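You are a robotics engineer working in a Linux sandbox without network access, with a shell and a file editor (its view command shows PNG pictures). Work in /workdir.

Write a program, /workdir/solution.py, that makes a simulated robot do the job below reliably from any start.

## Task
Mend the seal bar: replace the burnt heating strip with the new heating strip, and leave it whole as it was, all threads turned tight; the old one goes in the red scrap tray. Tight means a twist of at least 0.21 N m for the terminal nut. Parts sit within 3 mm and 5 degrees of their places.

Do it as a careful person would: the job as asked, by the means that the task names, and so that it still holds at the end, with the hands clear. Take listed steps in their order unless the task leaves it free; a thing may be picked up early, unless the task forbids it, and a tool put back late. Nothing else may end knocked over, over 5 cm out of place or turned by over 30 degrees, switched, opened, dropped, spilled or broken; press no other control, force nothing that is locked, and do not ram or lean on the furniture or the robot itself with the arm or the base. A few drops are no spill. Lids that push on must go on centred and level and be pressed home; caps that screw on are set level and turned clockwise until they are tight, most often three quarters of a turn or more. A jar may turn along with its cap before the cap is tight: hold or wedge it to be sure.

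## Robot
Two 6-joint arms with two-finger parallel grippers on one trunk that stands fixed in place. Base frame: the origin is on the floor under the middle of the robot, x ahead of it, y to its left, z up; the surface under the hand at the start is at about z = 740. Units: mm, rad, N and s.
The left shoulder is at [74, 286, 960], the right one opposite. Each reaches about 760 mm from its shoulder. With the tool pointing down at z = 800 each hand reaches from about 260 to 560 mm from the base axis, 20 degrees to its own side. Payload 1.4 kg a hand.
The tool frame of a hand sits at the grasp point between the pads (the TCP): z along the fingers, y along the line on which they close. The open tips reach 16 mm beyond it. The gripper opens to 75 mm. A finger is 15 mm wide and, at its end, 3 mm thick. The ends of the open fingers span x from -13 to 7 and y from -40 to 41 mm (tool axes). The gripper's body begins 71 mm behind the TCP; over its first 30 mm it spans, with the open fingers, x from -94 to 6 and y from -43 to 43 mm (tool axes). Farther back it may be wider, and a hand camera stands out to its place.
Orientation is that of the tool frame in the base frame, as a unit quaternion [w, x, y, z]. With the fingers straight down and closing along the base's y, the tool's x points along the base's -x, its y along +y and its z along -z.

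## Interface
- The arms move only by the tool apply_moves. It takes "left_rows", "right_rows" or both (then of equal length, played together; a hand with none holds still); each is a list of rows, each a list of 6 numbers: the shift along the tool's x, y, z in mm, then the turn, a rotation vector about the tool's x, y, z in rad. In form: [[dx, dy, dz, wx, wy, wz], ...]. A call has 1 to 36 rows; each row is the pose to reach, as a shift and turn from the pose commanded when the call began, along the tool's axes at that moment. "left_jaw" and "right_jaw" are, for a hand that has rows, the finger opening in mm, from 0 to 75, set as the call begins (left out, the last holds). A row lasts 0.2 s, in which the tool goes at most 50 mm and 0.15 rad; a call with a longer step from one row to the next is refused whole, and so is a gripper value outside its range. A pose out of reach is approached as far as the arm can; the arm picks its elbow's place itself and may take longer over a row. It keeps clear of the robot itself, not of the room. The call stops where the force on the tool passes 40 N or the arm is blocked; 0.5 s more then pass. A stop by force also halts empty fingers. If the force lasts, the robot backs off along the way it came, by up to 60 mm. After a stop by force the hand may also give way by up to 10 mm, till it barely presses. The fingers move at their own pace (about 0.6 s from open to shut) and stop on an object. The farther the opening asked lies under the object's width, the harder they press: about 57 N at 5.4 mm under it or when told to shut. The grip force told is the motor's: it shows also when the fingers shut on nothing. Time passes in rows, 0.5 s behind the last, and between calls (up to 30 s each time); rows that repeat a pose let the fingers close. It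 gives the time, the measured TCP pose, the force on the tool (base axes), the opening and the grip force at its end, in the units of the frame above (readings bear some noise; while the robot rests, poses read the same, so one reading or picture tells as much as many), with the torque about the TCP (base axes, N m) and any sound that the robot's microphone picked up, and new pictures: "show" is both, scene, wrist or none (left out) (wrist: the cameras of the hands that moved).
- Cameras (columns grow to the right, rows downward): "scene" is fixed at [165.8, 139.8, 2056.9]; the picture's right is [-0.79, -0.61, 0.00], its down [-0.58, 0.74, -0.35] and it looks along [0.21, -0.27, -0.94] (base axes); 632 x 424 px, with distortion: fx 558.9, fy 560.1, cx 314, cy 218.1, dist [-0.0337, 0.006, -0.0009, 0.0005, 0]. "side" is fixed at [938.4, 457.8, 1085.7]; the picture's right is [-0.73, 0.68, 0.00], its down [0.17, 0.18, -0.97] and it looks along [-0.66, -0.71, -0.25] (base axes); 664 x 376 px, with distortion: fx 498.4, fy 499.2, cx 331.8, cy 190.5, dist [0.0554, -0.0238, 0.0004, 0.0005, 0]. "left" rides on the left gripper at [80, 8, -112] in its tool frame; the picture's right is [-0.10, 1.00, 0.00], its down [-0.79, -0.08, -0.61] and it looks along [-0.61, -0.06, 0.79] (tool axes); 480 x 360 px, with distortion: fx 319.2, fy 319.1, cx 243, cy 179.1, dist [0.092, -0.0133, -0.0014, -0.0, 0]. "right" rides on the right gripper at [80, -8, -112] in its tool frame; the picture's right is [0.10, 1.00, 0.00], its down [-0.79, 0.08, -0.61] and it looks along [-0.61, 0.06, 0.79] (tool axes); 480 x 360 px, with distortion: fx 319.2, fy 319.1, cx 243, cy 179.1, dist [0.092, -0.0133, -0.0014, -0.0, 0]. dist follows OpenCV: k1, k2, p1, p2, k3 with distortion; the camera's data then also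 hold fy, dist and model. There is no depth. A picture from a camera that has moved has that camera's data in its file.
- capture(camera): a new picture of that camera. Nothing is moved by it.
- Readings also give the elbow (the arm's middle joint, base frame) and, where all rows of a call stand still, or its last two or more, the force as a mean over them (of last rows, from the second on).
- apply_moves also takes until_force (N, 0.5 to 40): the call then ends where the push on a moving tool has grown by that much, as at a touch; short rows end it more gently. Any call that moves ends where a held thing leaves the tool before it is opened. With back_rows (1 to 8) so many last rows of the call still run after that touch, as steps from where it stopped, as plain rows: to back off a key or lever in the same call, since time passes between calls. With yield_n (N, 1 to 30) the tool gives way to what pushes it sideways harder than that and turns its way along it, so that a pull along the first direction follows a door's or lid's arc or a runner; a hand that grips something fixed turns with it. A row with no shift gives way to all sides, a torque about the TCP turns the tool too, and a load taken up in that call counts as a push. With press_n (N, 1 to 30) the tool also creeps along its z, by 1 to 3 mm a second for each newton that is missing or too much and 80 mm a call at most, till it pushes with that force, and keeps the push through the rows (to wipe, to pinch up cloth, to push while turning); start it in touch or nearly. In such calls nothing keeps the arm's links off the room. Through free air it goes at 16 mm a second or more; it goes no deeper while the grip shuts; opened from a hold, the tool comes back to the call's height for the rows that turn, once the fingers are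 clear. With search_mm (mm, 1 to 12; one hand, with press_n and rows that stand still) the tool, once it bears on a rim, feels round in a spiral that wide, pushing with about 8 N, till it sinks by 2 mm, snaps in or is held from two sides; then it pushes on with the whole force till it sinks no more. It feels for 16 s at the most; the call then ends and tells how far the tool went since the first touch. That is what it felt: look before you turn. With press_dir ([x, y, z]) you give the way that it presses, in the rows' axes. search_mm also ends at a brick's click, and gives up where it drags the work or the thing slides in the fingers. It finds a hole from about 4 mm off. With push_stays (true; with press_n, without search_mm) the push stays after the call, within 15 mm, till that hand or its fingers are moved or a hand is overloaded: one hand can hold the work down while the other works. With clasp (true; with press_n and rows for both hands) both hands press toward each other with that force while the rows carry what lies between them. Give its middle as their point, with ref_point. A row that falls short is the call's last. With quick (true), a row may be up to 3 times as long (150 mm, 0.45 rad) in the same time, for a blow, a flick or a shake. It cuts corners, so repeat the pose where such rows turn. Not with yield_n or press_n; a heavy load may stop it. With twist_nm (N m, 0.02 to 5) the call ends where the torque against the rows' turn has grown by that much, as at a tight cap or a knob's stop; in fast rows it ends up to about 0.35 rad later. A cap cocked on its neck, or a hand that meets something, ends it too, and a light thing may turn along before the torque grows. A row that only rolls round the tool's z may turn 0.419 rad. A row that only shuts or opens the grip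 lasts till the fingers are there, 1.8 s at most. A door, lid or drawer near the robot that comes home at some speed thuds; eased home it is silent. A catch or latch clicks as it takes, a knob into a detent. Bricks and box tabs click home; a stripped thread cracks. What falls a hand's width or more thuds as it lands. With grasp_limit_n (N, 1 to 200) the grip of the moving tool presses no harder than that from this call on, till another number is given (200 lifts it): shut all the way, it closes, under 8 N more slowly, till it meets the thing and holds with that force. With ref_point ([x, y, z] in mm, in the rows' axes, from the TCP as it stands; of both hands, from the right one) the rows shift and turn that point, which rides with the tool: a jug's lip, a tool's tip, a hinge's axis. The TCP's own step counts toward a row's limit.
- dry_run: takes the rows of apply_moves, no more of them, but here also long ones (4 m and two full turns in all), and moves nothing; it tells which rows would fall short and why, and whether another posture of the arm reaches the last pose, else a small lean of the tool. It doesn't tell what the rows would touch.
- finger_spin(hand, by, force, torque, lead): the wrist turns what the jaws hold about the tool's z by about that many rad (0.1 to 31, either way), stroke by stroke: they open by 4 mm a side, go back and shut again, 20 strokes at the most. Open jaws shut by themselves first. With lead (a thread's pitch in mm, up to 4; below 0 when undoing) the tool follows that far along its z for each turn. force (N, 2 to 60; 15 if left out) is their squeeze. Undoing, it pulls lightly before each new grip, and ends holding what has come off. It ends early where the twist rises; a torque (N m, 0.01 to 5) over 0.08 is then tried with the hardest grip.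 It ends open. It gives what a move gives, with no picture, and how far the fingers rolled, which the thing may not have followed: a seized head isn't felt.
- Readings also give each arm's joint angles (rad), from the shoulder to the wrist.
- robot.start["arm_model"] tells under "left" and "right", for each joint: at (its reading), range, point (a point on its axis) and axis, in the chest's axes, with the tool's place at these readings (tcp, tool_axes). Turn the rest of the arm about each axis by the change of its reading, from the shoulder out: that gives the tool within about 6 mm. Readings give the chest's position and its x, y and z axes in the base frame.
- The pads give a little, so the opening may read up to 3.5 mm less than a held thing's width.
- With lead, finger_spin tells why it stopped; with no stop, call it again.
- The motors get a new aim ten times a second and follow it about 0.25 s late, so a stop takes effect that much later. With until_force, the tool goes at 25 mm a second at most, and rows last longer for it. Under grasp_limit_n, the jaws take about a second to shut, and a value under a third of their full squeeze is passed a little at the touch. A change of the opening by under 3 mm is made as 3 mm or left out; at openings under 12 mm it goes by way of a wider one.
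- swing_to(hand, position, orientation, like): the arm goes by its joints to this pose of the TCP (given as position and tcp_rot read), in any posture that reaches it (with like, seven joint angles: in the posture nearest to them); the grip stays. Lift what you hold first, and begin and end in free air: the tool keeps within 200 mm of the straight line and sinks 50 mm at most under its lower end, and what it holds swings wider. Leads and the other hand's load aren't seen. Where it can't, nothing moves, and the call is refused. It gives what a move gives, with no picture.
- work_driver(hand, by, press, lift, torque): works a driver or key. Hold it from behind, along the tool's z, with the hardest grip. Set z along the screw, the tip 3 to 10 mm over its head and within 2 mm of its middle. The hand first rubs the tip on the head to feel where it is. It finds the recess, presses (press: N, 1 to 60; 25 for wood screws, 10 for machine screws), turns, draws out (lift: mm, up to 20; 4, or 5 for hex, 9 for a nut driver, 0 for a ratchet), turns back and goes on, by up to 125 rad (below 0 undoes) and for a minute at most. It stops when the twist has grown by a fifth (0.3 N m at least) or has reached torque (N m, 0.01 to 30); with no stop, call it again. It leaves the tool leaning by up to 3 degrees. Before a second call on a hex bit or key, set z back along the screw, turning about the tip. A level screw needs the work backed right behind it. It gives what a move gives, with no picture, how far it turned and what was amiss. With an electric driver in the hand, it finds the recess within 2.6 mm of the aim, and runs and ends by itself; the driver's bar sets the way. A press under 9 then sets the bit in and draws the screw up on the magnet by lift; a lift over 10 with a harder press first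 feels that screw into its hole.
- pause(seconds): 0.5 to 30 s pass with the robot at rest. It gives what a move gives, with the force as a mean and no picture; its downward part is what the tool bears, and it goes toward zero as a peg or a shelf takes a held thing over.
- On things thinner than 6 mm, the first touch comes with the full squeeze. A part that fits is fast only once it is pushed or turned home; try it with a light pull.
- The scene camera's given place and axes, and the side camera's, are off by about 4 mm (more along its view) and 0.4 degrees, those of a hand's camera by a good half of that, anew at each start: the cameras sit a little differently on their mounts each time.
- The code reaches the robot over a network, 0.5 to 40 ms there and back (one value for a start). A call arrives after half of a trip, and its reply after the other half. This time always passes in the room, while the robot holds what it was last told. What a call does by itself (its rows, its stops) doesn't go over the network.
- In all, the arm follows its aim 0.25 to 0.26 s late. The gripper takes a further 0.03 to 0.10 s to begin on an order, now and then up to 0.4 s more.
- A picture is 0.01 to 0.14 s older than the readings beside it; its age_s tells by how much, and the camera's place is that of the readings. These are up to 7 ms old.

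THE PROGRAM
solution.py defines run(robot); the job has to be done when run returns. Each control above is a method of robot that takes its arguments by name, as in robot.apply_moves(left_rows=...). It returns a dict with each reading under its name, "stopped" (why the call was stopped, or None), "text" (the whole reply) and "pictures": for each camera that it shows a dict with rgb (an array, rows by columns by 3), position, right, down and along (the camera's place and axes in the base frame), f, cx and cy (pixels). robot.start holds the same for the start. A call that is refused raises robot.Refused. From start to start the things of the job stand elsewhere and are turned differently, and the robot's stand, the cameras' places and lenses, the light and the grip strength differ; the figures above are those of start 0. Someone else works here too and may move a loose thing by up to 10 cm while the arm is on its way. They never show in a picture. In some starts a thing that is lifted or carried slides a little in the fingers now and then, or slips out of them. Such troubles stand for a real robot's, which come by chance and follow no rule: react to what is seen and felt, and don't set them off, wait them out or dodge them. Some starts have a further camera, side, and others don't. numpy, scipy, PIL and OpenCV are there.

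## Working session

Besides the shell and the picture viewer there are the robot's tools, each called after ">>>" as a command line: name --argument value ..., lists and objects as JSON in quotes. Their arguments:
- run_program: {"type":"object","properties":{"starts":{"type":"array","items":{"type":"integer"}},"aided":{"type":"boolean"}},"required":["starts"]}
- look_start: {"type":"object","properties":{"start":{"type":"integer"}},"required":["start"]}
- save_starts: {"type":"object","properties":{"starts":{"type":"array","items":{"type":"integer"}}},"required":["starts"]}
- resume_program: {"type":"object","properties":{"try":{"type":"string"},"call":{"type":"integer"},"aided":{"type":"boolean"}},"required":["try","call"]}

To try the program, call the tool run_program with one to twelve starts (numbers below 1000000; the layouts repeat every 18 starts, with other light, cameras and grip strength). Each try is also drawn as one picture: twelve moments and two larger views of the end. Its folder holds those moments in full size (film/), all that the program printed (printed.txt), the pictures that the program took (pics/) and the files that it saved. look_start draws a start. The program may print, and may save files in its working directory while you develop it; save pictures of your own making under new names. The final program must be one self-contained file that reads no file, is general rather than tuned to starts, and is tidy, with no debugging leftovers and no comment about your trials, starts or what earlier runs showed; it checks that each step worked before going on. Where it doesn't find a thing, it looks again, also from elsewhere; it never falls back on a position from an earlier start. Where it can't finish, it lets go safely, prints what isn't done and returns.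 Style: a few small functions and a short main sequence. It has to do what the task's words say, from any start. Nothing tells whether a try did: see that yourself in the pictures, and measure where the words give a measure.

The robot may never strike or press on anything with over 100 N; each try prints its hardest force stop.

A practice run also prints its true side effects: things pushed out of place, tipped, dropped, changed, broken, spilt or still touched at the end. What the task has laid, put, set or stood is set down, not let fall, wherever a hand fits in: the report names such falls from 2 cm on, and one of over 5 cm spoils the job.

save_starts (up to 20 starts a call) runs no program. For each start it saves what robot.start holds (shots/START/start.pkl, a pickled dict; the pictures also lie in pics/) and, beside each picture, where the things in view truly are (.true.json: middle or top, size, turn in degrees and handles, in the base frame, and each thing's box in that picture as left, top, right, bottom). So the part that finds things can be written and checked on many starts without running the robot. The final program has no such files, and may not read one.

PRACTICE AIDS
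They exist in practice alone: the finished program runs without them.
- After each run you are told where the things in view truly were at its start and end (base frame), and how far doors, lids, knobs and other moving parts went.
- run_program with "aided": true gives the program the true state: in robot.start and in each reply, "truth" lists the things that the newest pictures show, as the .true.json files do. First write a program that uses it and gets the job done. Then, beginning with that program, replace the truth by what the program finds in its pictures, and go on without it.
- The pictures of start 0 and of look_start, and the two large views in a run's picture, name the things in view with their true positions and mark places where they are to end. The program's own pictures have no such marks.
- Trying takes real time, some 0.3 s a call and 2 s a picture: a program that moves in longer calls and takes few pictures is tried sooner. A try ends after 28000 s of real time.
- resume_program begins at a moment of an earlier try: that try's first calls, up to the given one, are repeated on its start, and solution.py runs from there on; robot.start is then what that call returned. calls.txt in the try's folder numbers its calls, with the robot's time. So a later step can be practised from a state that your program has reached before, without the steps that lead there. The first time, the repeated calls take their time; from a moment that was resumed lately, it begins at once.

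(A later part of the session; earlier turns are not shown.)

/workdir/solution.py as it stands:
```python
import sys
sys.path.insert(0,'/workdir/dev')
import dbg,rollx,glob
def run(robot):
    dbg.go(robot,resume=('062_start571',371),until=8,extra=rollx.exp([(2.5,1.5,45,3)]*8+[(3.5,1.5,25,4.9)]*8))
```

```bash
cd /workdir/dev && wc -l main.py && grep -n "def " main.py | sed -n 1,200p
```

```text
1561 main.py
48:def pose(p=(0, 0, 0), turn=(0, 0, 0)):
55:def flat(x=0.0, y=0.0, z=0.0, yaw=0.0):
60:def pinch(p, heading=0.0, lean=0.0):
65:def gap(A, B):
70:def nudge(T, v):
74:def heading_of(T):
78:def up(T, height):
82:def carry(T, points):
86:def unit(v):
90:def dot(a, b):
94:def levered(v):
99:def cell_of(p):
104:def depth_in(area):
109:def leeway(*sigma):
114:def loose(mm, degrees):
126:def tone(colour):
133:    def __init__(self, corners, colour, spacing=3.0):
147:def box(x, y, z, colour, spacing=3.0):
151:def disc(x, radius, z, colour):
156:def finger(side):
189:def lengthwise(xs, z):
201:    def __init__(self, name, solids, place=None, turns=2, falls=(), span=(), grips=(), spare=(), core=(0, 0, 0),
213:    def at(self, place):
218:    def moved(self, motion):
221:    def corners(self):
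224:    def width(self, grip):
227:    def resting(self, place, level):
231:    def upright(self):
236:    def fallen(self):
245:    def __init__(self, pic, place=None):
250:    def pixels(self, xy):
259:    def shows(self, xy):
263:    def sample(self, image, xy):
266:    def slope(self, blur):
275:    def rays(self, z, cells=MAP):
280:    def from_above(self, z):
287:    def bare(self):
292:    def drawn(self, parts, rays):
299:def cast(camera, parts, xy):
324:    def __init__(self, view, movers, others):
350:    def match(self, xy, blur, pick=slice(None)):
356:    def motion(self, frame):
363:    def measure(self, reach):
374:    def guess(self, frame, root, tries):
390:def fit(view, movers, others, frame, doubt, tries=600):
413:def wary_fit(view, movers, others, frame, narrow, wide, margin):
420:def likely_places(view, movers, odds, backdrop=None):
445:def search(view, movers, others, odds):
464:    def __init__(self):
468:    def kinship(self, a, b):
475:    def mean(self, state):
478:    def doubt(self, state):
482:    def learn(self, state, error, noise):
496:    def __init__(self, robot, side, waiting):
509:    def chain(self, q):
519:    def solve(self, goal, q, rounds=30):
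533:    def bearing(self, p):
536:    def strain(self, T, heights):
553:    def effort(self, T, heights):
558:    def read(self, reply):
560:        def get(name):
569:    def halt(self, reply):
573:    def state(self, q):
580:    def where(self):
583:    def misread(self, T, q):
587:    def place_load(self):
591:    def pinches(self):
595:    def holds(self):
598:    def unload(self, place):
604:    def holding(self, place, z=0.0, spot=(0, 0), rise=0.0, sway=0.0):
611:    def hand(self):
615:    def polar(self, T):
622:    def poses(self, rows):
630:    def route(self, start, goal, spine=((0, 0, 0),)):
647:    def track(self, goals, pace):
662:    def led(self, path):
672:    def split(self, a, b):
678:    def send(self, aims, **options):
698:    def move(self, *goals, pace=35.0, jaw=None, twist=None):
710:    def goto(self, *goals, **options):
717:    def travel(self, goal, **options):
722:    def rise(self, pace=20.0):
728:    def folded(self, bearing):
731:    def tuck(self, aside=0.0):
738:    def picture(self):
749:    def doubt(self):
752:    def learn(self, seen, info, doubt):
759:    def orient(self, firm, slack, others):
772:    def sight(self, movers, others, doubt, tries=600, least=SEEN):
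785:    def sight_load(self, others):
787:        def tried(slide):
812:    def __init__(self, robot):
834:    def but(self, *parts):
837:    def whim(self):
841:    def heights(self, *ignored):
851:    def cramped(self, arm):
857:    def tops(self, points, ignored):
862:    def hover(self, part, place):
869:    def spots(self, part):
877:    def overviews(self):
885:    def find(self, movers, near=None, views=()):
898:    def survey(self):
909:    def chart(self, bare):
916:    def look(self, arm, *targets):
941:    def doubt(self, part, mm=4):
952:    def likeliest(self, arm, part, doubt, guesses):
954:        def tried(T):
964:    def pin(self, arm, part, doubt, least):
972:    def vantages(self, arms, part, points, away):
982:    def peer(self, part, points):
992:    def hanging(self, part):
998:    def examine(self, part):
1016:    def use(self, arm, p):
1031:    def crowding(self, part, T):
1039:    def plan(self, part, support, places):
1042:        def awkward(T, cramped):    # a long part had better not be swung round
1046:        def ranked(cramped):
1068:    def cost(self, part, support, places):
1073:    def approach(self, arm, part, grip, margin=16):
1090:    def take(self, arm, part, grip):
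1103:    def let_go(self, arm, part):
1112:    def put(self, arm, support, place):
1114:        def over(height, slid=1.0):
1131:    def offset(self, part, seat):
1135:    def poised(self, arm, seat, height, spot=(0, 0), far=None, sway=0.0):
1141:    def tap(self, arm, seat, rim, last, spot):
1146:    def sink(self, arm, seat, rim, last, middle):
1156:    def descend(self, arm, seat, floor):
1180:    def thread(self, arm, seat):
1198:    def centre(self, arm, seat):
1208:    def check_far_end(self, part):
1215:    def transfer(self, part, support, places):
1233:    def deliver(self, part, support, place):
1246:    def park(self, part):
1255:    def scrapped(self):
1258:    def scrap(self):
1266:    def refit(self, part):
1271:    def sweep(self, nut, way):
1289:    def face(self, nut, way):
1301:    def deepened(self, nut, grips):
1305:    def stroke(self, arm, nut, grips, twist=None):
1315:    def swing_back(self, arm, nut, grips):
1321:    def nut_height(self, arm, nut, *others):
1327:    def unscrew(self, nut, turns):
1339:    def take_off(self, nut):
1345:    def askew(self, clamp):
1348:    def straighten(self, clamp):
1356:    def creep(self, arm, nut, end):
1369:    def tighten(self, nut, clamp):
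1392:    def withdraw(self, but=None):
1397:    def note_drop(self, arm):
1404:    def free_hands(self):
1423:    def track_down(self, part):
1425:        def backdrop(z):
1441:    def retrieve(self, part):
1455:    def clearing(self, arm, part, heights):
1457:        def cost(spot):
1464:    def tumble(self, part):
1486:    def rub(self, arm, part, grip, way):
1498:    def drag_clear(self, part, arm, grip, turn):
1500:        def cost(shift):
1514:    def roll(self, cover):
1523:    def persist(self, step, *parts):
1538:def steps_of(bench):
1550:def run(robot):
```

```bash
cd /workdir/dev && cat sol.sh && cat rollx.py && cat ed.py
```

```text
#!/bin/bash
cat > /workdir/solution.py <<X
import sys
sys.path.insert(0,'/workdir/dev')
import dbg
def run(robot):
    dbg.go(robot$1)
X
date
import dbg
from dbg import *
def truth(B):
    for cam in ('right','left','scene'):
        t=[t for t in dbg.R.capture(camera=cam)['truth'] if 'cover' in t['name']]
        if t: return t[0]['tilt']
def exp(params):
    def extra(B):
        c=B.cover
        for inside,press,curve,step in params:
            try:
                if c.lost: B.track_down(c)
                off=carry(inv(B.rest.place),carry(c.upright(),c.spine))
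                if np.abs(off[:,1]).max()>14 or abs(off[3,0])>12 or c.astray or 'arm' not in locals():
                    arm,grip=B.transfer(c,B.rest,[up(t,14) for t in c.turns]);B.examine(c)
                c.place=max((c.place@t for t in c.turns),key=lambda T:T[:3,0]@arm.where()[:3,0]*-1)
                side=unit(c.place[:3,:3]@(0,1,-1)*(1,1,0));t0=truth(B);est=np.degrees(np.arccos(np.clip(c.place[2,2],-1,1)))
                if abs(c.place[2,2])>.7 and side@(B.rest.place-c.place)[:3,3]<0: side=-side
                edge=norm(c.span*(side@c.place[:3,:3]))/2-(inside if c.place[2,2]>-.7 else 1.5)
                B.rub(arm,c,grip,[side*edge]+[side*(edge+s)-(0,0,press+min(s*s/curve,11)) for s in np.arange(0,28,step)])
                print((inside,press,curve,step),'true',t0,'->',truth(B),'est %.0f -> %.0f'%(est,np.degrees(np.arccos(np.clip(c.place[2,2],-1,1)))),'a'*int(c.astray))
            except Mishap as e:
                print(e);B.free_hands();c.lost=True
    return extra
"tiny editing helpers for main.py"
s=open('/workdir/dev/main.py').read()
def sub(old,new,count=1):
    global s
    assert s.count(old)>=1,old
    s=s.replace(old,new,count)
def between(a,b,new):
    global s
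    i=s.index(a);j=s.index(b,i) if b else len(s)
    s=s[:i]+new+s[j:]
def save(): open('/workdir/dev/main.py','w').write(s)
```

```bash
cd /workdir/dev && sed -n 1,460p main.py
```

```text
"""Replaces the burnt heating strip of a seal bar.

Every part is known as a small solid model. The scene camera finds the parts roughly. The hand cameras then lay the
models' outlines on their pictures, which tells where a part is, how it sits in the fingers and how far the arm's own
readings are off. Poses are 4 x 4 matrices; lengths are in mm and angles in rad.
"""
from contextlib import suppress
from copy import copy
from itertools import chain, product

import cv2
import numpy as np
from numpy.linalg import inv, norm
from scipy.linalg import block_diag
from scipy.ndimage import distance_transform_edt, label
from scipy.spatial import ConvexHull
from scipy.spatial.transform import Rotation

TABLE = 740.0       # height of the bench
STUD = 158.0        # the two studs stand this far from the middle of the bar
STUD_TOP = 65.0     # heights over the bench: the top of a stud,
SHANK = 54.0        # the shoulder under its thread
CARRY = 90.0        # and the level at which things are carried
CELL = 3.0          # grain of the map of the bench
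MAP = np.mgrid[60:820:CELL, -640:500:CELL].transpose(1, 2, 0)
LEANS = np.radians([0, 12, 22, 30, 38, 45])    # of the hand at work,
TILTS = np.radians(np.linspace(-30, 48, 6))    # and when it turns a fallen part over
NUT_TURNS = 6.0     # turns between a tight nut and a free one, at 1 mm a turn
BESIDE = 5.5        # a part that sinks farther than this from a stud has missed it
ALOOF = 0.75        # a part between the fingers looks so much farther off than it is
FAINT = 0.2         # share of its outline by which a part counts as glimpsed,
SEEN = 0.33         # as seen
CLEAR = 0.47        # and as seen clearly
TIGHT = 0.38        # twist (N m) to be read at a tight nut, with the friction of the wrist,
AMPLE = 0.46        # and the one at which to stop at once
ATTEMPTS = 8
BEAM = (185, 455, 880)    # the beam that bears the arms, with some room round it, ends at this x, y and z
DOWN = np.diag([-1.0, 1, -1, 1])    # the tool, pointing down
TAPS = [0.85 * k ** 0.5 * np.array([np.cos(2.4 * k), np.sin(2.4 * k)]) for k in range(28)]    # where to feel for a stud


class Mishap(Exception):
    """A step did not work out."""


# ---------------------------------------------------------------- poses

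def pose(p=(0, 0, 0), turn=(0, 0, 0)):
    T = np.eye(4)
    T[:3, :3] = turn if np.shape(turn) == (3, 3) else Rotation.from_rotvec(turn).as_matrix()
    T[:3, 3] = p
    return T


def flat(x=0.0, y=0.0, z=0.0, yaw=0.0):
    c, s = np.cos(yaw), np.sin(yaw)
    return np.array([[c, -s, 0, x], [s, c, 0, y], [0, 0, 1, z], [0, 0, 0, 1.0]])


def pinch(p, heading=0.0, lean=0.0):
    """The tool pose with the fingertips at p, pointing down and leaning so that they point towards the heading."""
    return flat(*p, heading) @ pose(turn=(0, np.pi - lean, 0)) @ flat(1.2 - 6.1 * lean, 0, -14.7)


def gap(A, B):
    """The shift and turn that lead from pose B to pose A."""
    return np.r_[A[:3, 3] - B[:3, 3], Rotation.from_matrix(A[:3, :3] @ B[:3, :3].T).as_rotvec()]


def nudge(T, v):
    return pose(T[:3, 3] + v[:3], Rotation.from_rotvec(v[3:]).as_matrix() @ T[:3, :3])


def heading_of(T):
    return np.arctan2(T[1, 0], T[0, 0])


def up(T, height):
    return flat(z=height) @ T


def carry(T, points):
    return np.asarray(points, float) @ T[:3, :3].T + T[:3, 3]


def unit(v):
    return v / (norm(v, axis=-1, keepdims=True) + 1e-12)


def dot(a, b):
    return (a * b).sum(-1)


def levered(v):
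    """Maps a small motion about one point to the same motion about the point v away."""
    return np.block([[np.eye(3), np.cross(np.eye(3), v).T], [np.zeros((3, 3)), np.eye(3)]])


def cell_of(p):
    cells = np.clip(np.rint((p[..., :2] - MAP[0, 0]) / CELL), 0, np.array(MAP.shape[:2]) - 1).astype(int)
    return cells[..., 0], cells[..., 1]


def depth_in(area):
    """How far each cell of the map lies inside an area; negative outside."""
    return CELL * (distance_transform_edt(area) - distance_transform_edt(~area))


def leeway(*sigma):
    """The covariance of a pose, from three deviations in mm and three in degrees."""
    return np.diag(np.square(np.multiply(sigma, [1, 1, 1, *[np.pi / 180] * 3]))) + 1e-12 * np.eye(6)


def loose(mm, degrees):
    return leeway(mm, mm, 0.1, 0, 0, degrees)


# ---------------------------------------------------------------- models

GREEN, STEEL, BRASS, BLACK = (105, 135, 115), (150, 150, 150), (140, 105, 25), (35, 36, 38)
TAN, MICA, BURNT, BROWN, RED = (145, 105, 62), (170, 155, 120), (70, 50, 42), (62, 36, 28), (130, 35, 35)
PLATE, SHADE = (151, 151, 151), (72, 52, 31)
FLANKS = {BRASS: (90, 85, 25), PLATE: GREEN}    # upright faces of metal mirror the bench


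def tone(colour):
    return np.log(np.add(colour, 20.0))


class Solid:
    """A convex body, with points along its edges (place, step to the next one, normals of both faces)."""

    def __init__(self, corners, colour, spacing=3.0):
        hull = ConvexHull(corners)
        self.corners, self.planes = hull.points[hull.vertices], np.unique(hull.equations.round(6), axis=0)
        self.tones = tone(np.where(np.abs(self.planes[:, 2:3]) > 0.5, colour, FLANKS.get(colour, colour)))
        rows = []
        for (i, k), j in np.ndenumerate(hull.neighbors):
            n1, n2 = hull.equations[[i, j], :3]
            if spacing and i < j and n1 @ n2 < 0.9999:
                a, b = hull.points[np.delete(hull.simplices[i], k)]
                count = int(norm(b - a) / spacing) + 1
                rows += [[a + (b - a) * (s + 0.5) / count, (b - a) / count, n1, n2] for s in range(count)]
        self.edges = np.reshape(rows, (-1, 4, 3))


def box(x, y, z, colour, spacing=3.0):
    return Solid([(a, b, c) for a in x for b in y for c in z], colour, spacing)


def disc(x, radius, z, colour):
    turns = np.linspace(0, 2 * np.pi, 32 if radius > 6 else 16, endpoint=False)
    return Solid([(x + radius * np.cos(a), radius * np.sin(a), c) for a in turns for c in z], colour, 2.0)


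def finger(side):
    """Only the tip has edges to be looked for; the rest just hides things."""
    cuts = [(14.7, -7, 0, 2.7), (-8, -26.4, 0.3, 6.7), (-45, -64, 0.3, 21), (-70, -94, -2, 30)]
    rings = [[(x, side * y, z) for x in (4.6, back) for y in (inner, outer)] for z, back, inner, outer in cuts]
    return [Solid(rings[k] + rings[k + 1], BLACK, 0 if k else 1.5) for k in range(3)]


ENDS = (1, -1)
YAWS = [flat(yaw=k * np.pi / 9) for k in range(18)]
FINGERS = {side: finger(side) for side in ENDS}
PALM = [box((-94, 6), (-70, 70), (-100, -60), BLACK, 0)]
STAND = [box((-82, 160), (-430, 430), (793, 858), BLACK, 0)]
JIG = [box((-189.7, 189.7), (-33.5, 33.5), (0, 4), PLATE, 5)] + [
    box(np.multiply(a, x), np.multiply(b, y), (4, 18.7), STEEL)
    for a in ENDS for b in ENDS for x, y in (((161.5, 179), (19.5, 25.1)), ((179, 184.2), (2.5, 25.1)))]
BAR = [box((-175, 175), (-15.8, 15.8), (4, 26), STEEL, 4), box((-148, 148), (-3.5, 3.5), (26, 36), BROWN, 4)] + [
    disc(a * STUD, *rest) for a in ENDS
    for rest in ((10, (26, 36), BROWN), (2.95, (36, STUD_TOP), STEEL))]
EYELETS = [disc(a * STUD, 11, (0.5, 3.6), BRASS) for a in ENDS]
NEW_STRIP, OLD_STRIP = ([box((-148.5, 148.5), (-7, 7), (0, 4), colour, 4)] + EYELETS for colour in (MICA, BURNT))
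COVER = [box((-144, 144), (-10.9, 10.9), (13, 16), TAN), box((-130, 130), (-8, 8), (12.98, 13), SHADE, 0)] + [
    box((-x, x), np.multiply(a, y), *rest) for a in ENDS
    for x, y, *rest in ((144, (8, 10.9), (0, 13), TAN), (130, (7.98, 8), (0.02, 13), SHADE, 0))]
CLAMP = [box((-13, 13), (-13, 13), (0, 14), BLACK, 2), box((13, 26), (-13, 13), (3.5, 14), BLACK, 2),
         disc(0, 3.7, (-0.02, 14.02), (8, 8, 8))]
NUT = [disc(0, 14.04, (5, 16), BRASS), disc(0, 7, (0, 5), BRASS), disc(0, 3.4, (-0.02, 16.02), (55, 52, 20))]
REST = [box((-102, 102), (-13, 13), (0, 3), PLATE, 5)] + [box((a * 102, a * 118), (-50, 50), (0, 14), PLATE) for a in ENDS]
TRAY = [box((-186, 186), (-39, 39), (0, 4), RED, 0)] + [    # only the outside of its rim shows as an edge
    box(np.multiply(a, x), np.multiply(a, y), z, RED, spacing) for a in ENDS for x, y, z, spacing in (
        ((-186, 186), (35, 41.5), (0, 24), 0), ((-176, 176), (41, 41.8), (22, 24), 5),
        ((183, 189), (-38, 38), (0, 24), 0), ((188.5, 189.3), (-28, 28), (22, 24), 3))]


def lengthwise(xs, z):
    """Grips at some points along a long part."""
    return [((x, 0, z), 0) for x in xs]


class Part:
    """A thing and its place. `turns` are the yaws at which it looks the same, `falls` the other ways in which it can
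    lie, `span` its three sizes between the fingers, `grips` the points and headings at which the fingertips may
    hold it, `spare` more of these that only serve off the bar, `core` the point by which it is turned over, `seat` its
    place on the bar, `rims` the levels at which it may catch on the way there and `tail` the distance to the end of a
    long part."""

    def __init__(self, name, solids, place=None, turns=2, falls=(), span=(), grips=(), spare=(), core=(0, 0, 0),
                 seat=np.eye(4), rims=(), tail=0.0):
        self.name, self.solids, self.place = name, solids, place
        self.span, self.grips, self.spare, self.core, self.seat, self.tail = span, grips, spare, core, seat, tail
        self.rims = np.subtract(rims, seat[2, 3])
        self.spine = np.outer(np.linspace(-tail, tail, 7 if tail else 1), (1, 0, 0))
        self.turns = [flat(yaw=2 * np.pi * k / turns) for k in range(turns)]
        self.rests = [pose(turn=np.radians((roll, pitch, 0))) for roll, pitch in ((0, 0), *falls)]
        self.lay = self.refuge = None     # where it last lay, and where it can be set down
        self.lost = self.astray = False   # whether it has to be found anew, and whether it may lie askew on something
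        self.undone = 0.0                 # the turns by which it is unscrewed

    def at(self, place):
        twin = copy(self)
        twin.place = place
        return twin

    def moved(self, motion):
        return self.at(motion @ self.place)

    def corners(self):
        return carry(self.place, np.concatenate([solid.corners for solid in self.solids]))

    def width(self, grip):
        return norm(self.span * grip[:3, 1])

    def resting(self, place, level):
        """The place, raised or lowered till the part touches the level."""
        return up(place, level - self.at(place).corners()[:, 2].min())

    def upright(self):
        """The place that the part would have if it had not rolled over."""
        rest = max(self.rests, key=lambda rest: rest[2, :3] @ self.place[2, :3])
        return self.place @ inv(self.resting(pose(self.core) @ rest @ inv(pose(self.core)), 0))

    def fallen(self):
        return self.astray or self.place[2, 2] < 0.999


# ---------------------------------------------------------------- seeing

class View:
    """A picture and the place of its camera."""

    def __init__(self, pic, place=None):
        self.pic, self.rgb, self.f, self.slopes = pic, pic["rgb"].astype(np.float32), pic["f"], {}
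        axes = Rotation.from_matrix(np.column_stack([pic["right"], pic["down"], pic["along"]])).as_matrix()
        self.place = pose(pic["position"], axes) if place is None else place

    def pixels(self, xy):
        k1, k2, p1, p2, k3 = self.pic.get("dist", np.zeros(5))
        x, y = xy[..., 0], xy[..., 1]
        r2 = np.minimum(x * x + y * y, 1.5)
        k = 1 + r2 * (k1 + r2 * (k2 + r2 * k3))
        u = x * k + 2 * p1 * x * y + p2 * (r2 + 2 * x * x)
        v = y * k + 2 * p2 * x * y + p1 * (r2 + 2 * y * y)
        return np.stack([self.f * u + self.pic["cx"], self.pic.get("fy", self.f) * v + self.pic["cy"]], -1)

    def shows(self, xy):
        px = self.pixels(xy)
        return ((px > 3) & (px < np.array(self.rgb.shape[1::-1]) - 4)).all(-1)

    def sample(self, image, xy):
        return cv2.remap(image, self.pixels(xy).astype(np.float32), None, cv2.INTER_LINEAR)

    def slope(self, blur):
        """The colour gradients along columns and rows, relative to the brightness round about."""
        if blur not in self.slopes:
            smooth = cv2.GaussianBlur(self.rgb, (0, 0), blur)
            level = cv2.GaussianBlur(self.rgb, (0, 0), 3 + 1.5 * blur) + 0.18 * self.rgb.mean()
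            gain = 2.5 * np.hypot(blur, 1.0) / 8
            self.slopes[blur] = [cv2.Sobel(smooth, cv2.CV_32F, *d) * gain / level for d in ((1, 0), (0, 1))]
        return self.slopes[blur]

    def rays(self, z, cells=MAP):
        """The rays to the cells of the map at the level z."""
        c = carry(inv(self.place), np.insert(cells, 2, z, axis=2))
        return c[..., :2] / np.maximum(c[..., 2:], 1)

    def from_above(self, z):
        """The picture laid out on the map at the level z, in tones relative to the bench's green; nan where unseen."""
        rgb, shown = self.sample(cv2.GaussianBlur(self.rgb, (0, 0), 0.7), self.rays(z)), self.shows(self.rays(z))
        greenness = 3 * rgb[..., 1] - 2 * rgb[..., 0] - rgb[..., 2]
        bench = np.median(rgb[shown & (greenness >= np.percentile(greenness[shown], 80))], axis=0)
        return np.where(shown[..., None], tone(rgb * np.divide(GREEN, bench)) - tone(GREEN), np.nan)

    def bare(self):
        """The cells of the map in which the picture shows the bench itself."""
        tones = cv2.medianBlur(np.float32(np.nan_to_num(self.from_above(TABLE), nan=-9)), 3)
        return (np.abs(tones - tones.mean(2, keepdims=True)).max(2) < 0.07) & (np.abs(tones.mean(2) + 0.1) < 0.5)

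    def drawn(self, parts, rays):
        """The tones that a grid of rays would show with nothing but the parts on the bench, and which rays meet them."""
        depth, tones, _ = cast(self.place, parts, rays.reshape(-1, 2))
        layers = np.float32(np.c_[tones - tone(GREEN), depth < 1e4]).reshape(*rays.shape[:2], 4)
        return np.split(cv2.GaussianBlur(layers, (0, 0), 0.8), [3], axis=2)


def cast(camera, parts, xy):
    """The depth, tone and normal of what the rays through xy meet first."""
    rays = np.c_[xy, np.ones(len(xy))]
    depth, tones, normal = np.full(len(xy), 1e5), np.tile(tone(GREEN), (len(xy), 1)), np.zeros((len(xy), 3))
    for part in parts:
        T = inv(camera) @ part.place
        for solid in part.solids:
            c, hit = carry(T, solid.corners), np.arange(len(xy))
            if c[:, 2].min() > 1:
                span = c[:, :2] / c[:, 2:]
                hit = np.flatnonzero(((xy >= span.min(0)) & (xy <= span.max(0))).all(1))
            n = solid.planes[:, :3] @ T[:3, :3].T
            rate = rays[hit] @ n.T + 1e-12
            t = (n @ T[:3, 3] - solid.planes[:, 3]) / rate
            entries = np.where(rate < 0, t, -np.inf)
            enter = entries.max(1)
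            good = (enter < np.where(rate > 0, t, np.inf).min(1)) & (enter > 0) & (enter < depth[hit])
            hit, face = hit[good], entries.argmax(1)[good]
            depth[hit], tones[hit], normal[hit] = enter[good], solid.tones[face], n[face]
    return depth, tones, normal


class Outline:
    """The points on the edges of the movers that a view should show, with the change of colour expected at each."""

    def __init__(self, view, movers, others):
        rows = []
        for part in movers:
            T = inv(view.place) @ part.place
            rows.append(np.concatenate([solid.edges for solid in part.solids]) @ T[:3, :3].T)
            rows[-1][:, 0] += T[:3, 3]
        P, along, n1, n2 = np.concatenate(rows).transpose(1, 0, 2)
        front1, front2 = (P * n1).sum(1) < 0, (P * n2).sum(1) < 0
        keep = np.where((n1 * n2).sum(1) < 0.85, front1 | front2, front1 != front2) & (P[:, 2] > 30)
        keep[keep] = view.shows(P[keep, :2] / P[keep, 2:])
        P, along = P[keep], along[keep]
        xy = P[:, :2] / P[:, 2:]
        step = (along[:, :2] - xy * along[:, 2:]) / P[:, 2:] * view.f
        across = unit(step[:, ::-1] * [1, -1])
        rays = np.concatenate([xy + across * s / view.f for s in (0, -1.5, 1.5)])
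        depth, tones, normal = (np.split(a, 3) for a in cast(view.place, movers + others, rays))
        change = tones[2] - tones[1]
        keep = (depth[0] > P[:, 2] - 0.3) & (change.any(1) | (norm(np.cross(normal[1], normal[2]), axis=1) > 0.7))
        brighter = change.mean(1, keepdims=True)
        unsure = np.abs(brighter) < 0.45    # gloss and shade may make either side the brighter one
        seek, either = unit(change - np.where(unsure, 1, 0.8) * brighter), 0.6 * unsure[:, 0]
        contrast = 0.6 * (seek * change).sum(1) + 0.2 * either
        weight = np.minimum(norm(step, axis=1) / 5, 1) * np.minimum(contrast / 0.25, 1)
        self.view, self.P, self.xy, self.across, self.weight = view, P[keep], xy[keep], across[keep], weight[keep]
        self.seek, self.either = np.float32(seek / contrast[:, None])[keep], np.float32(either / contrast)[keep]

    def match(self, xy, blur, pick=slice(None)):
        """How much of the expected change the picture has at xy (guesses by points by 2)."""
        across = np.float32(self.across[pick])
        slope = sum(self.view.sample(image, xy) * across[:, [k]] for k, image in enumerate(self.view.slope(blur)))
        return np.einsum("hnc,nc->hn", slope, self.seek[pick]) + np.abs(slope @ np.full(3, 1 / 3, "f")) * self.either[pick]

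    def motion(self, frame):
        """How the points move in the picture with shifts along and turns about the axes of the frame."""
        F = inv(self.view.place) @ frame
        axes, lever = F[:3, :3].T, self.P - F[:3, 3]
        d = np.stack([np.broadcast_to(a, lever.shape) for a in axes] + [np.cross(a, lever) for a in axes])
        return (d[..., :2] - self.xy * d[..., 2:]) / self.P[:, 2:]

    def measure(self, reach):
        """For each point, the pixels to the nearest fitting edge of the picture and how clear that edge is."""
        s = np.arange(-reach, reach + 0.1, 0.5)
        r = self.match(self.xy + s[:, None, None] * self.across / self.view.f, 0.7)
        peak = (r[1:-1] >= r[:-2]) & (r[1:-1] > r[2:])
        worth = np.where(peak, np.tanh(r[1:-1]), 0) * np.exp(-1.1 * (s[1:-1, None] / reach) ** 2)
        k, i = worth.argmax(0) + 1, np.arange(len(self.xy))
        a, b, c = r[k - 1, i], r[k, i], r[k + 1, i]
        offset = s[k] + 0.25 * np.clip((a - c) / np.minimum(a - 2 * b + c, -1e-6), -1, 1)
        return offset, np.where(worth.max(0) > 0, np.clip(1.5 * np.tanh(b) - 0.3, 0, 1), 0)

    def guess(self, frame, root, tries):
        """The best of many random motions, refined on ever sharper pictures."""
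        rng = np.random.default_rng(0)
        pick = rng.permutation(len(self.P))[:250]
        J, weight = np.tensordot(root.T, self.motion(frame)[:, pick], 1), self.weight[pick]
        pull = (J * self.across[pick]).sum(2) * self.view.f
        guesses = np.r_[np.zeros((1, 6)), rng.normal(size=(tries, 6)) * 1.2]
        for blur, scatter in ((3, 5), (3, 3), (3, 2), (1.5, 1.5), (1.5, 1), (1.5, 0.7), (0.7, 0.5), (0.7, 0.5)):
            r = np.tanh(np.maximum(self.match(self.xy[pick] + np.tensordot(guesses, J, 1), blur, pick), -0.2))
            score = r @ weight / weight.sum() - (0.003 + 0.6 / self.weight.sum()) * (guesses ** 2).sum(1)
            best = guesses[np.argsort(-score)[:30]]
            spread = np.linalg.cholesky(inv(pull @ pull.T / len(pick) * 4 / scatter ** 2 + np.eye(6) * 5 / scatter))
            guesses = np.r_[best, np.repeat(best, 15, 0) + rng.normal(size=(450, 6)) @ spread.T]
        return root @ best[0]


def fit(view, movers, others, frame, doubt, tries=600):
    """Lays the outline of the movers on the picture, within the doubt about their pose along the axes of the frame.
    Gives the motion that does it, the share of the outline that was found and what that tells about the pose."""
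    x, prior = np.zeros(6), inv(doubt)
    for reach in [0, 0] * (tries > 0) + [4, 3, 2.5, 2.5]:
        motion, here = frame @ pose(x[:3], x[3:]) @ inv(frame), frame @ pose(x[:3])
        outline = Outline(view, [part.moved(motion) for part in movers], others)
        if outline.weight.sum() < 6:
            return np.eye(4), 0.0, np.zeros((6, 6))
        if not reach:
            x += outline.guess(here, np.linalg.cholesky(doubt) * (0.4 if x.any() else 1), tries)
            continue
        offset, clear = outline.measure(reach)
        J, step = (outline.motion(here) * outline.across).sum(2).T * view.f, np.zeros(6)
        for _ in range(6):
            w = outline.weight * clear / (1 + ((offset - J @ step) / (reach / 4)) ** 2)
            info = J.T @ (J * w[:, None])
            step = np.linalg.solve(info + prior, J.T @ (w * offset) - prior @ x)
        x += step
    share = outline.weight @ (clear * (np.abs(offset - J @ step) < 1.2)) / (outline.weight.sum() + 2)
    return frame @ pose(x[:3], x[3:]) @ inv(frame), share, info


def wary_fit(view, movers, others, frame, narrow, wide, margin):
    """The fit within the narrow doubt, unless one within the wide doubt finds more of the outline by the margin."""
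    near = fit(view, movers, others, frame, narrow, 1000)
    far = fit(view, movers, others, frame, wide, 3000) if near[1] + margin < 0.8 else near
    return far if far[1] > near[1] + margin else near


def likely_places(view, movers, odds, backdrop=None):
    """Some places for the first mover at which a drawing of all the movers best explains how the picture differs from
    a backdrop, or from the bare bench. Each comes with its likeness, weighted by the odds of its cell of the map."""
    origin, middle = movers[0].place[:3, 3], np.average(MAP.reshape(-1, 2), 0, odds.ravel() ** 20)
    corners, by_hue = np.concatenate([part.corners() for part in movers]), np.eye(3) - 0.2
    size, level = int(norm(corners - origin, axis=1).max() / CELL) + 10, corners[:, 2].mean()
    rays = view.rays(level, middle + CELL * (np.indices((2 * size + 1,) * 2).transpose(1, 2, 0) - size))
    behind = np.nan_to_num(backdrop(level)) @ by_hue if backdrop else np.zeros((*odds.shape, 3))
    change = np.nan_to_num(view.from_above(level)) @ by_hue - behind
    seen = np.float32(np.dstack([2 * change, -2 * dot(change, behind), dot(change, change), -2 * behind, dot(behind, behind)]))
    best, yaws = np.zeros((2, *MAP.shape[:2]))
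    for yaw in np.arange(-np.pi / len(movers[0].turns), np.pi / len(movers[0].turns), 2.5 / size):
        tones, covered = view.drawn([part.moved(flat(*middle, 0, yaw) @ flat(*-origin[:2])) for part in movers], rays)
        tones, near = np.float32(tones @ by_hue), cv2.dilate(covered, np.ones((5, 5)))
        kernels = np.dstack([tones, covered, near, tones * covered, covered ** 2])
        sums = [cv2.filter2D(seen[..., k], -1, kernels[..., k]) for k in range(9)]
        likeness = odds * sum(sums[:4]) / (sum(sums[4:]) + 1.05 * (tones ** 2).sum())
        yaws[likeness > best], best = yaw, np.maximum(best, likeness)
    for _ in range(4):
        cell = np.unravel_index(best.argmax(), best.shape)
        if best[cell] > 0.35:
            yield best[cell], flat(*MAP[cell], 0, yaws[cell]) @ flat(*-origin[:2]) @ movers[0].place
        best[norm(MAP - MAP[cell], axis=2) < 30] = 0


def search(view, movers, others, odds):
    """Motions that bring the movers to where the picture seems to show them, each with how surely it does."""
    for likeness, place in likely_places(view, movers, odds):
        rough = place @ inv(movers[0].place)
        fine, share, _ = fit(view, [part.moved(rough) for part in movers], others, pose(place[:3, 3]), loose(6, 1.5))
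        yield (likeness + share) / 2, fine @ rough


# ---------------------------------------------------------------- the arms

class Errors:
    """Learns from sightings how far a hand truly is from where it is read. It is a Gaussian process over the offsets
    of the joints, their sag under the hand's weight, an offset of the whole stand and one of the tool. The joints'
    offsets also change with the posture and partly with each move."""
    FIXED = np.r_[np.radians([0.6, 0.6, 0.6, 2.5, 1.5, 3.3]), np.radians([0, 0.15, 0.15, 0.7, 0.5, 0.5]),
                  10, 10, 3, np.radians([0.6, 0.6, 0.3]), 2, 2, 2.5, np.radians([0.25, 0.25, 0.25])] ** 2
```

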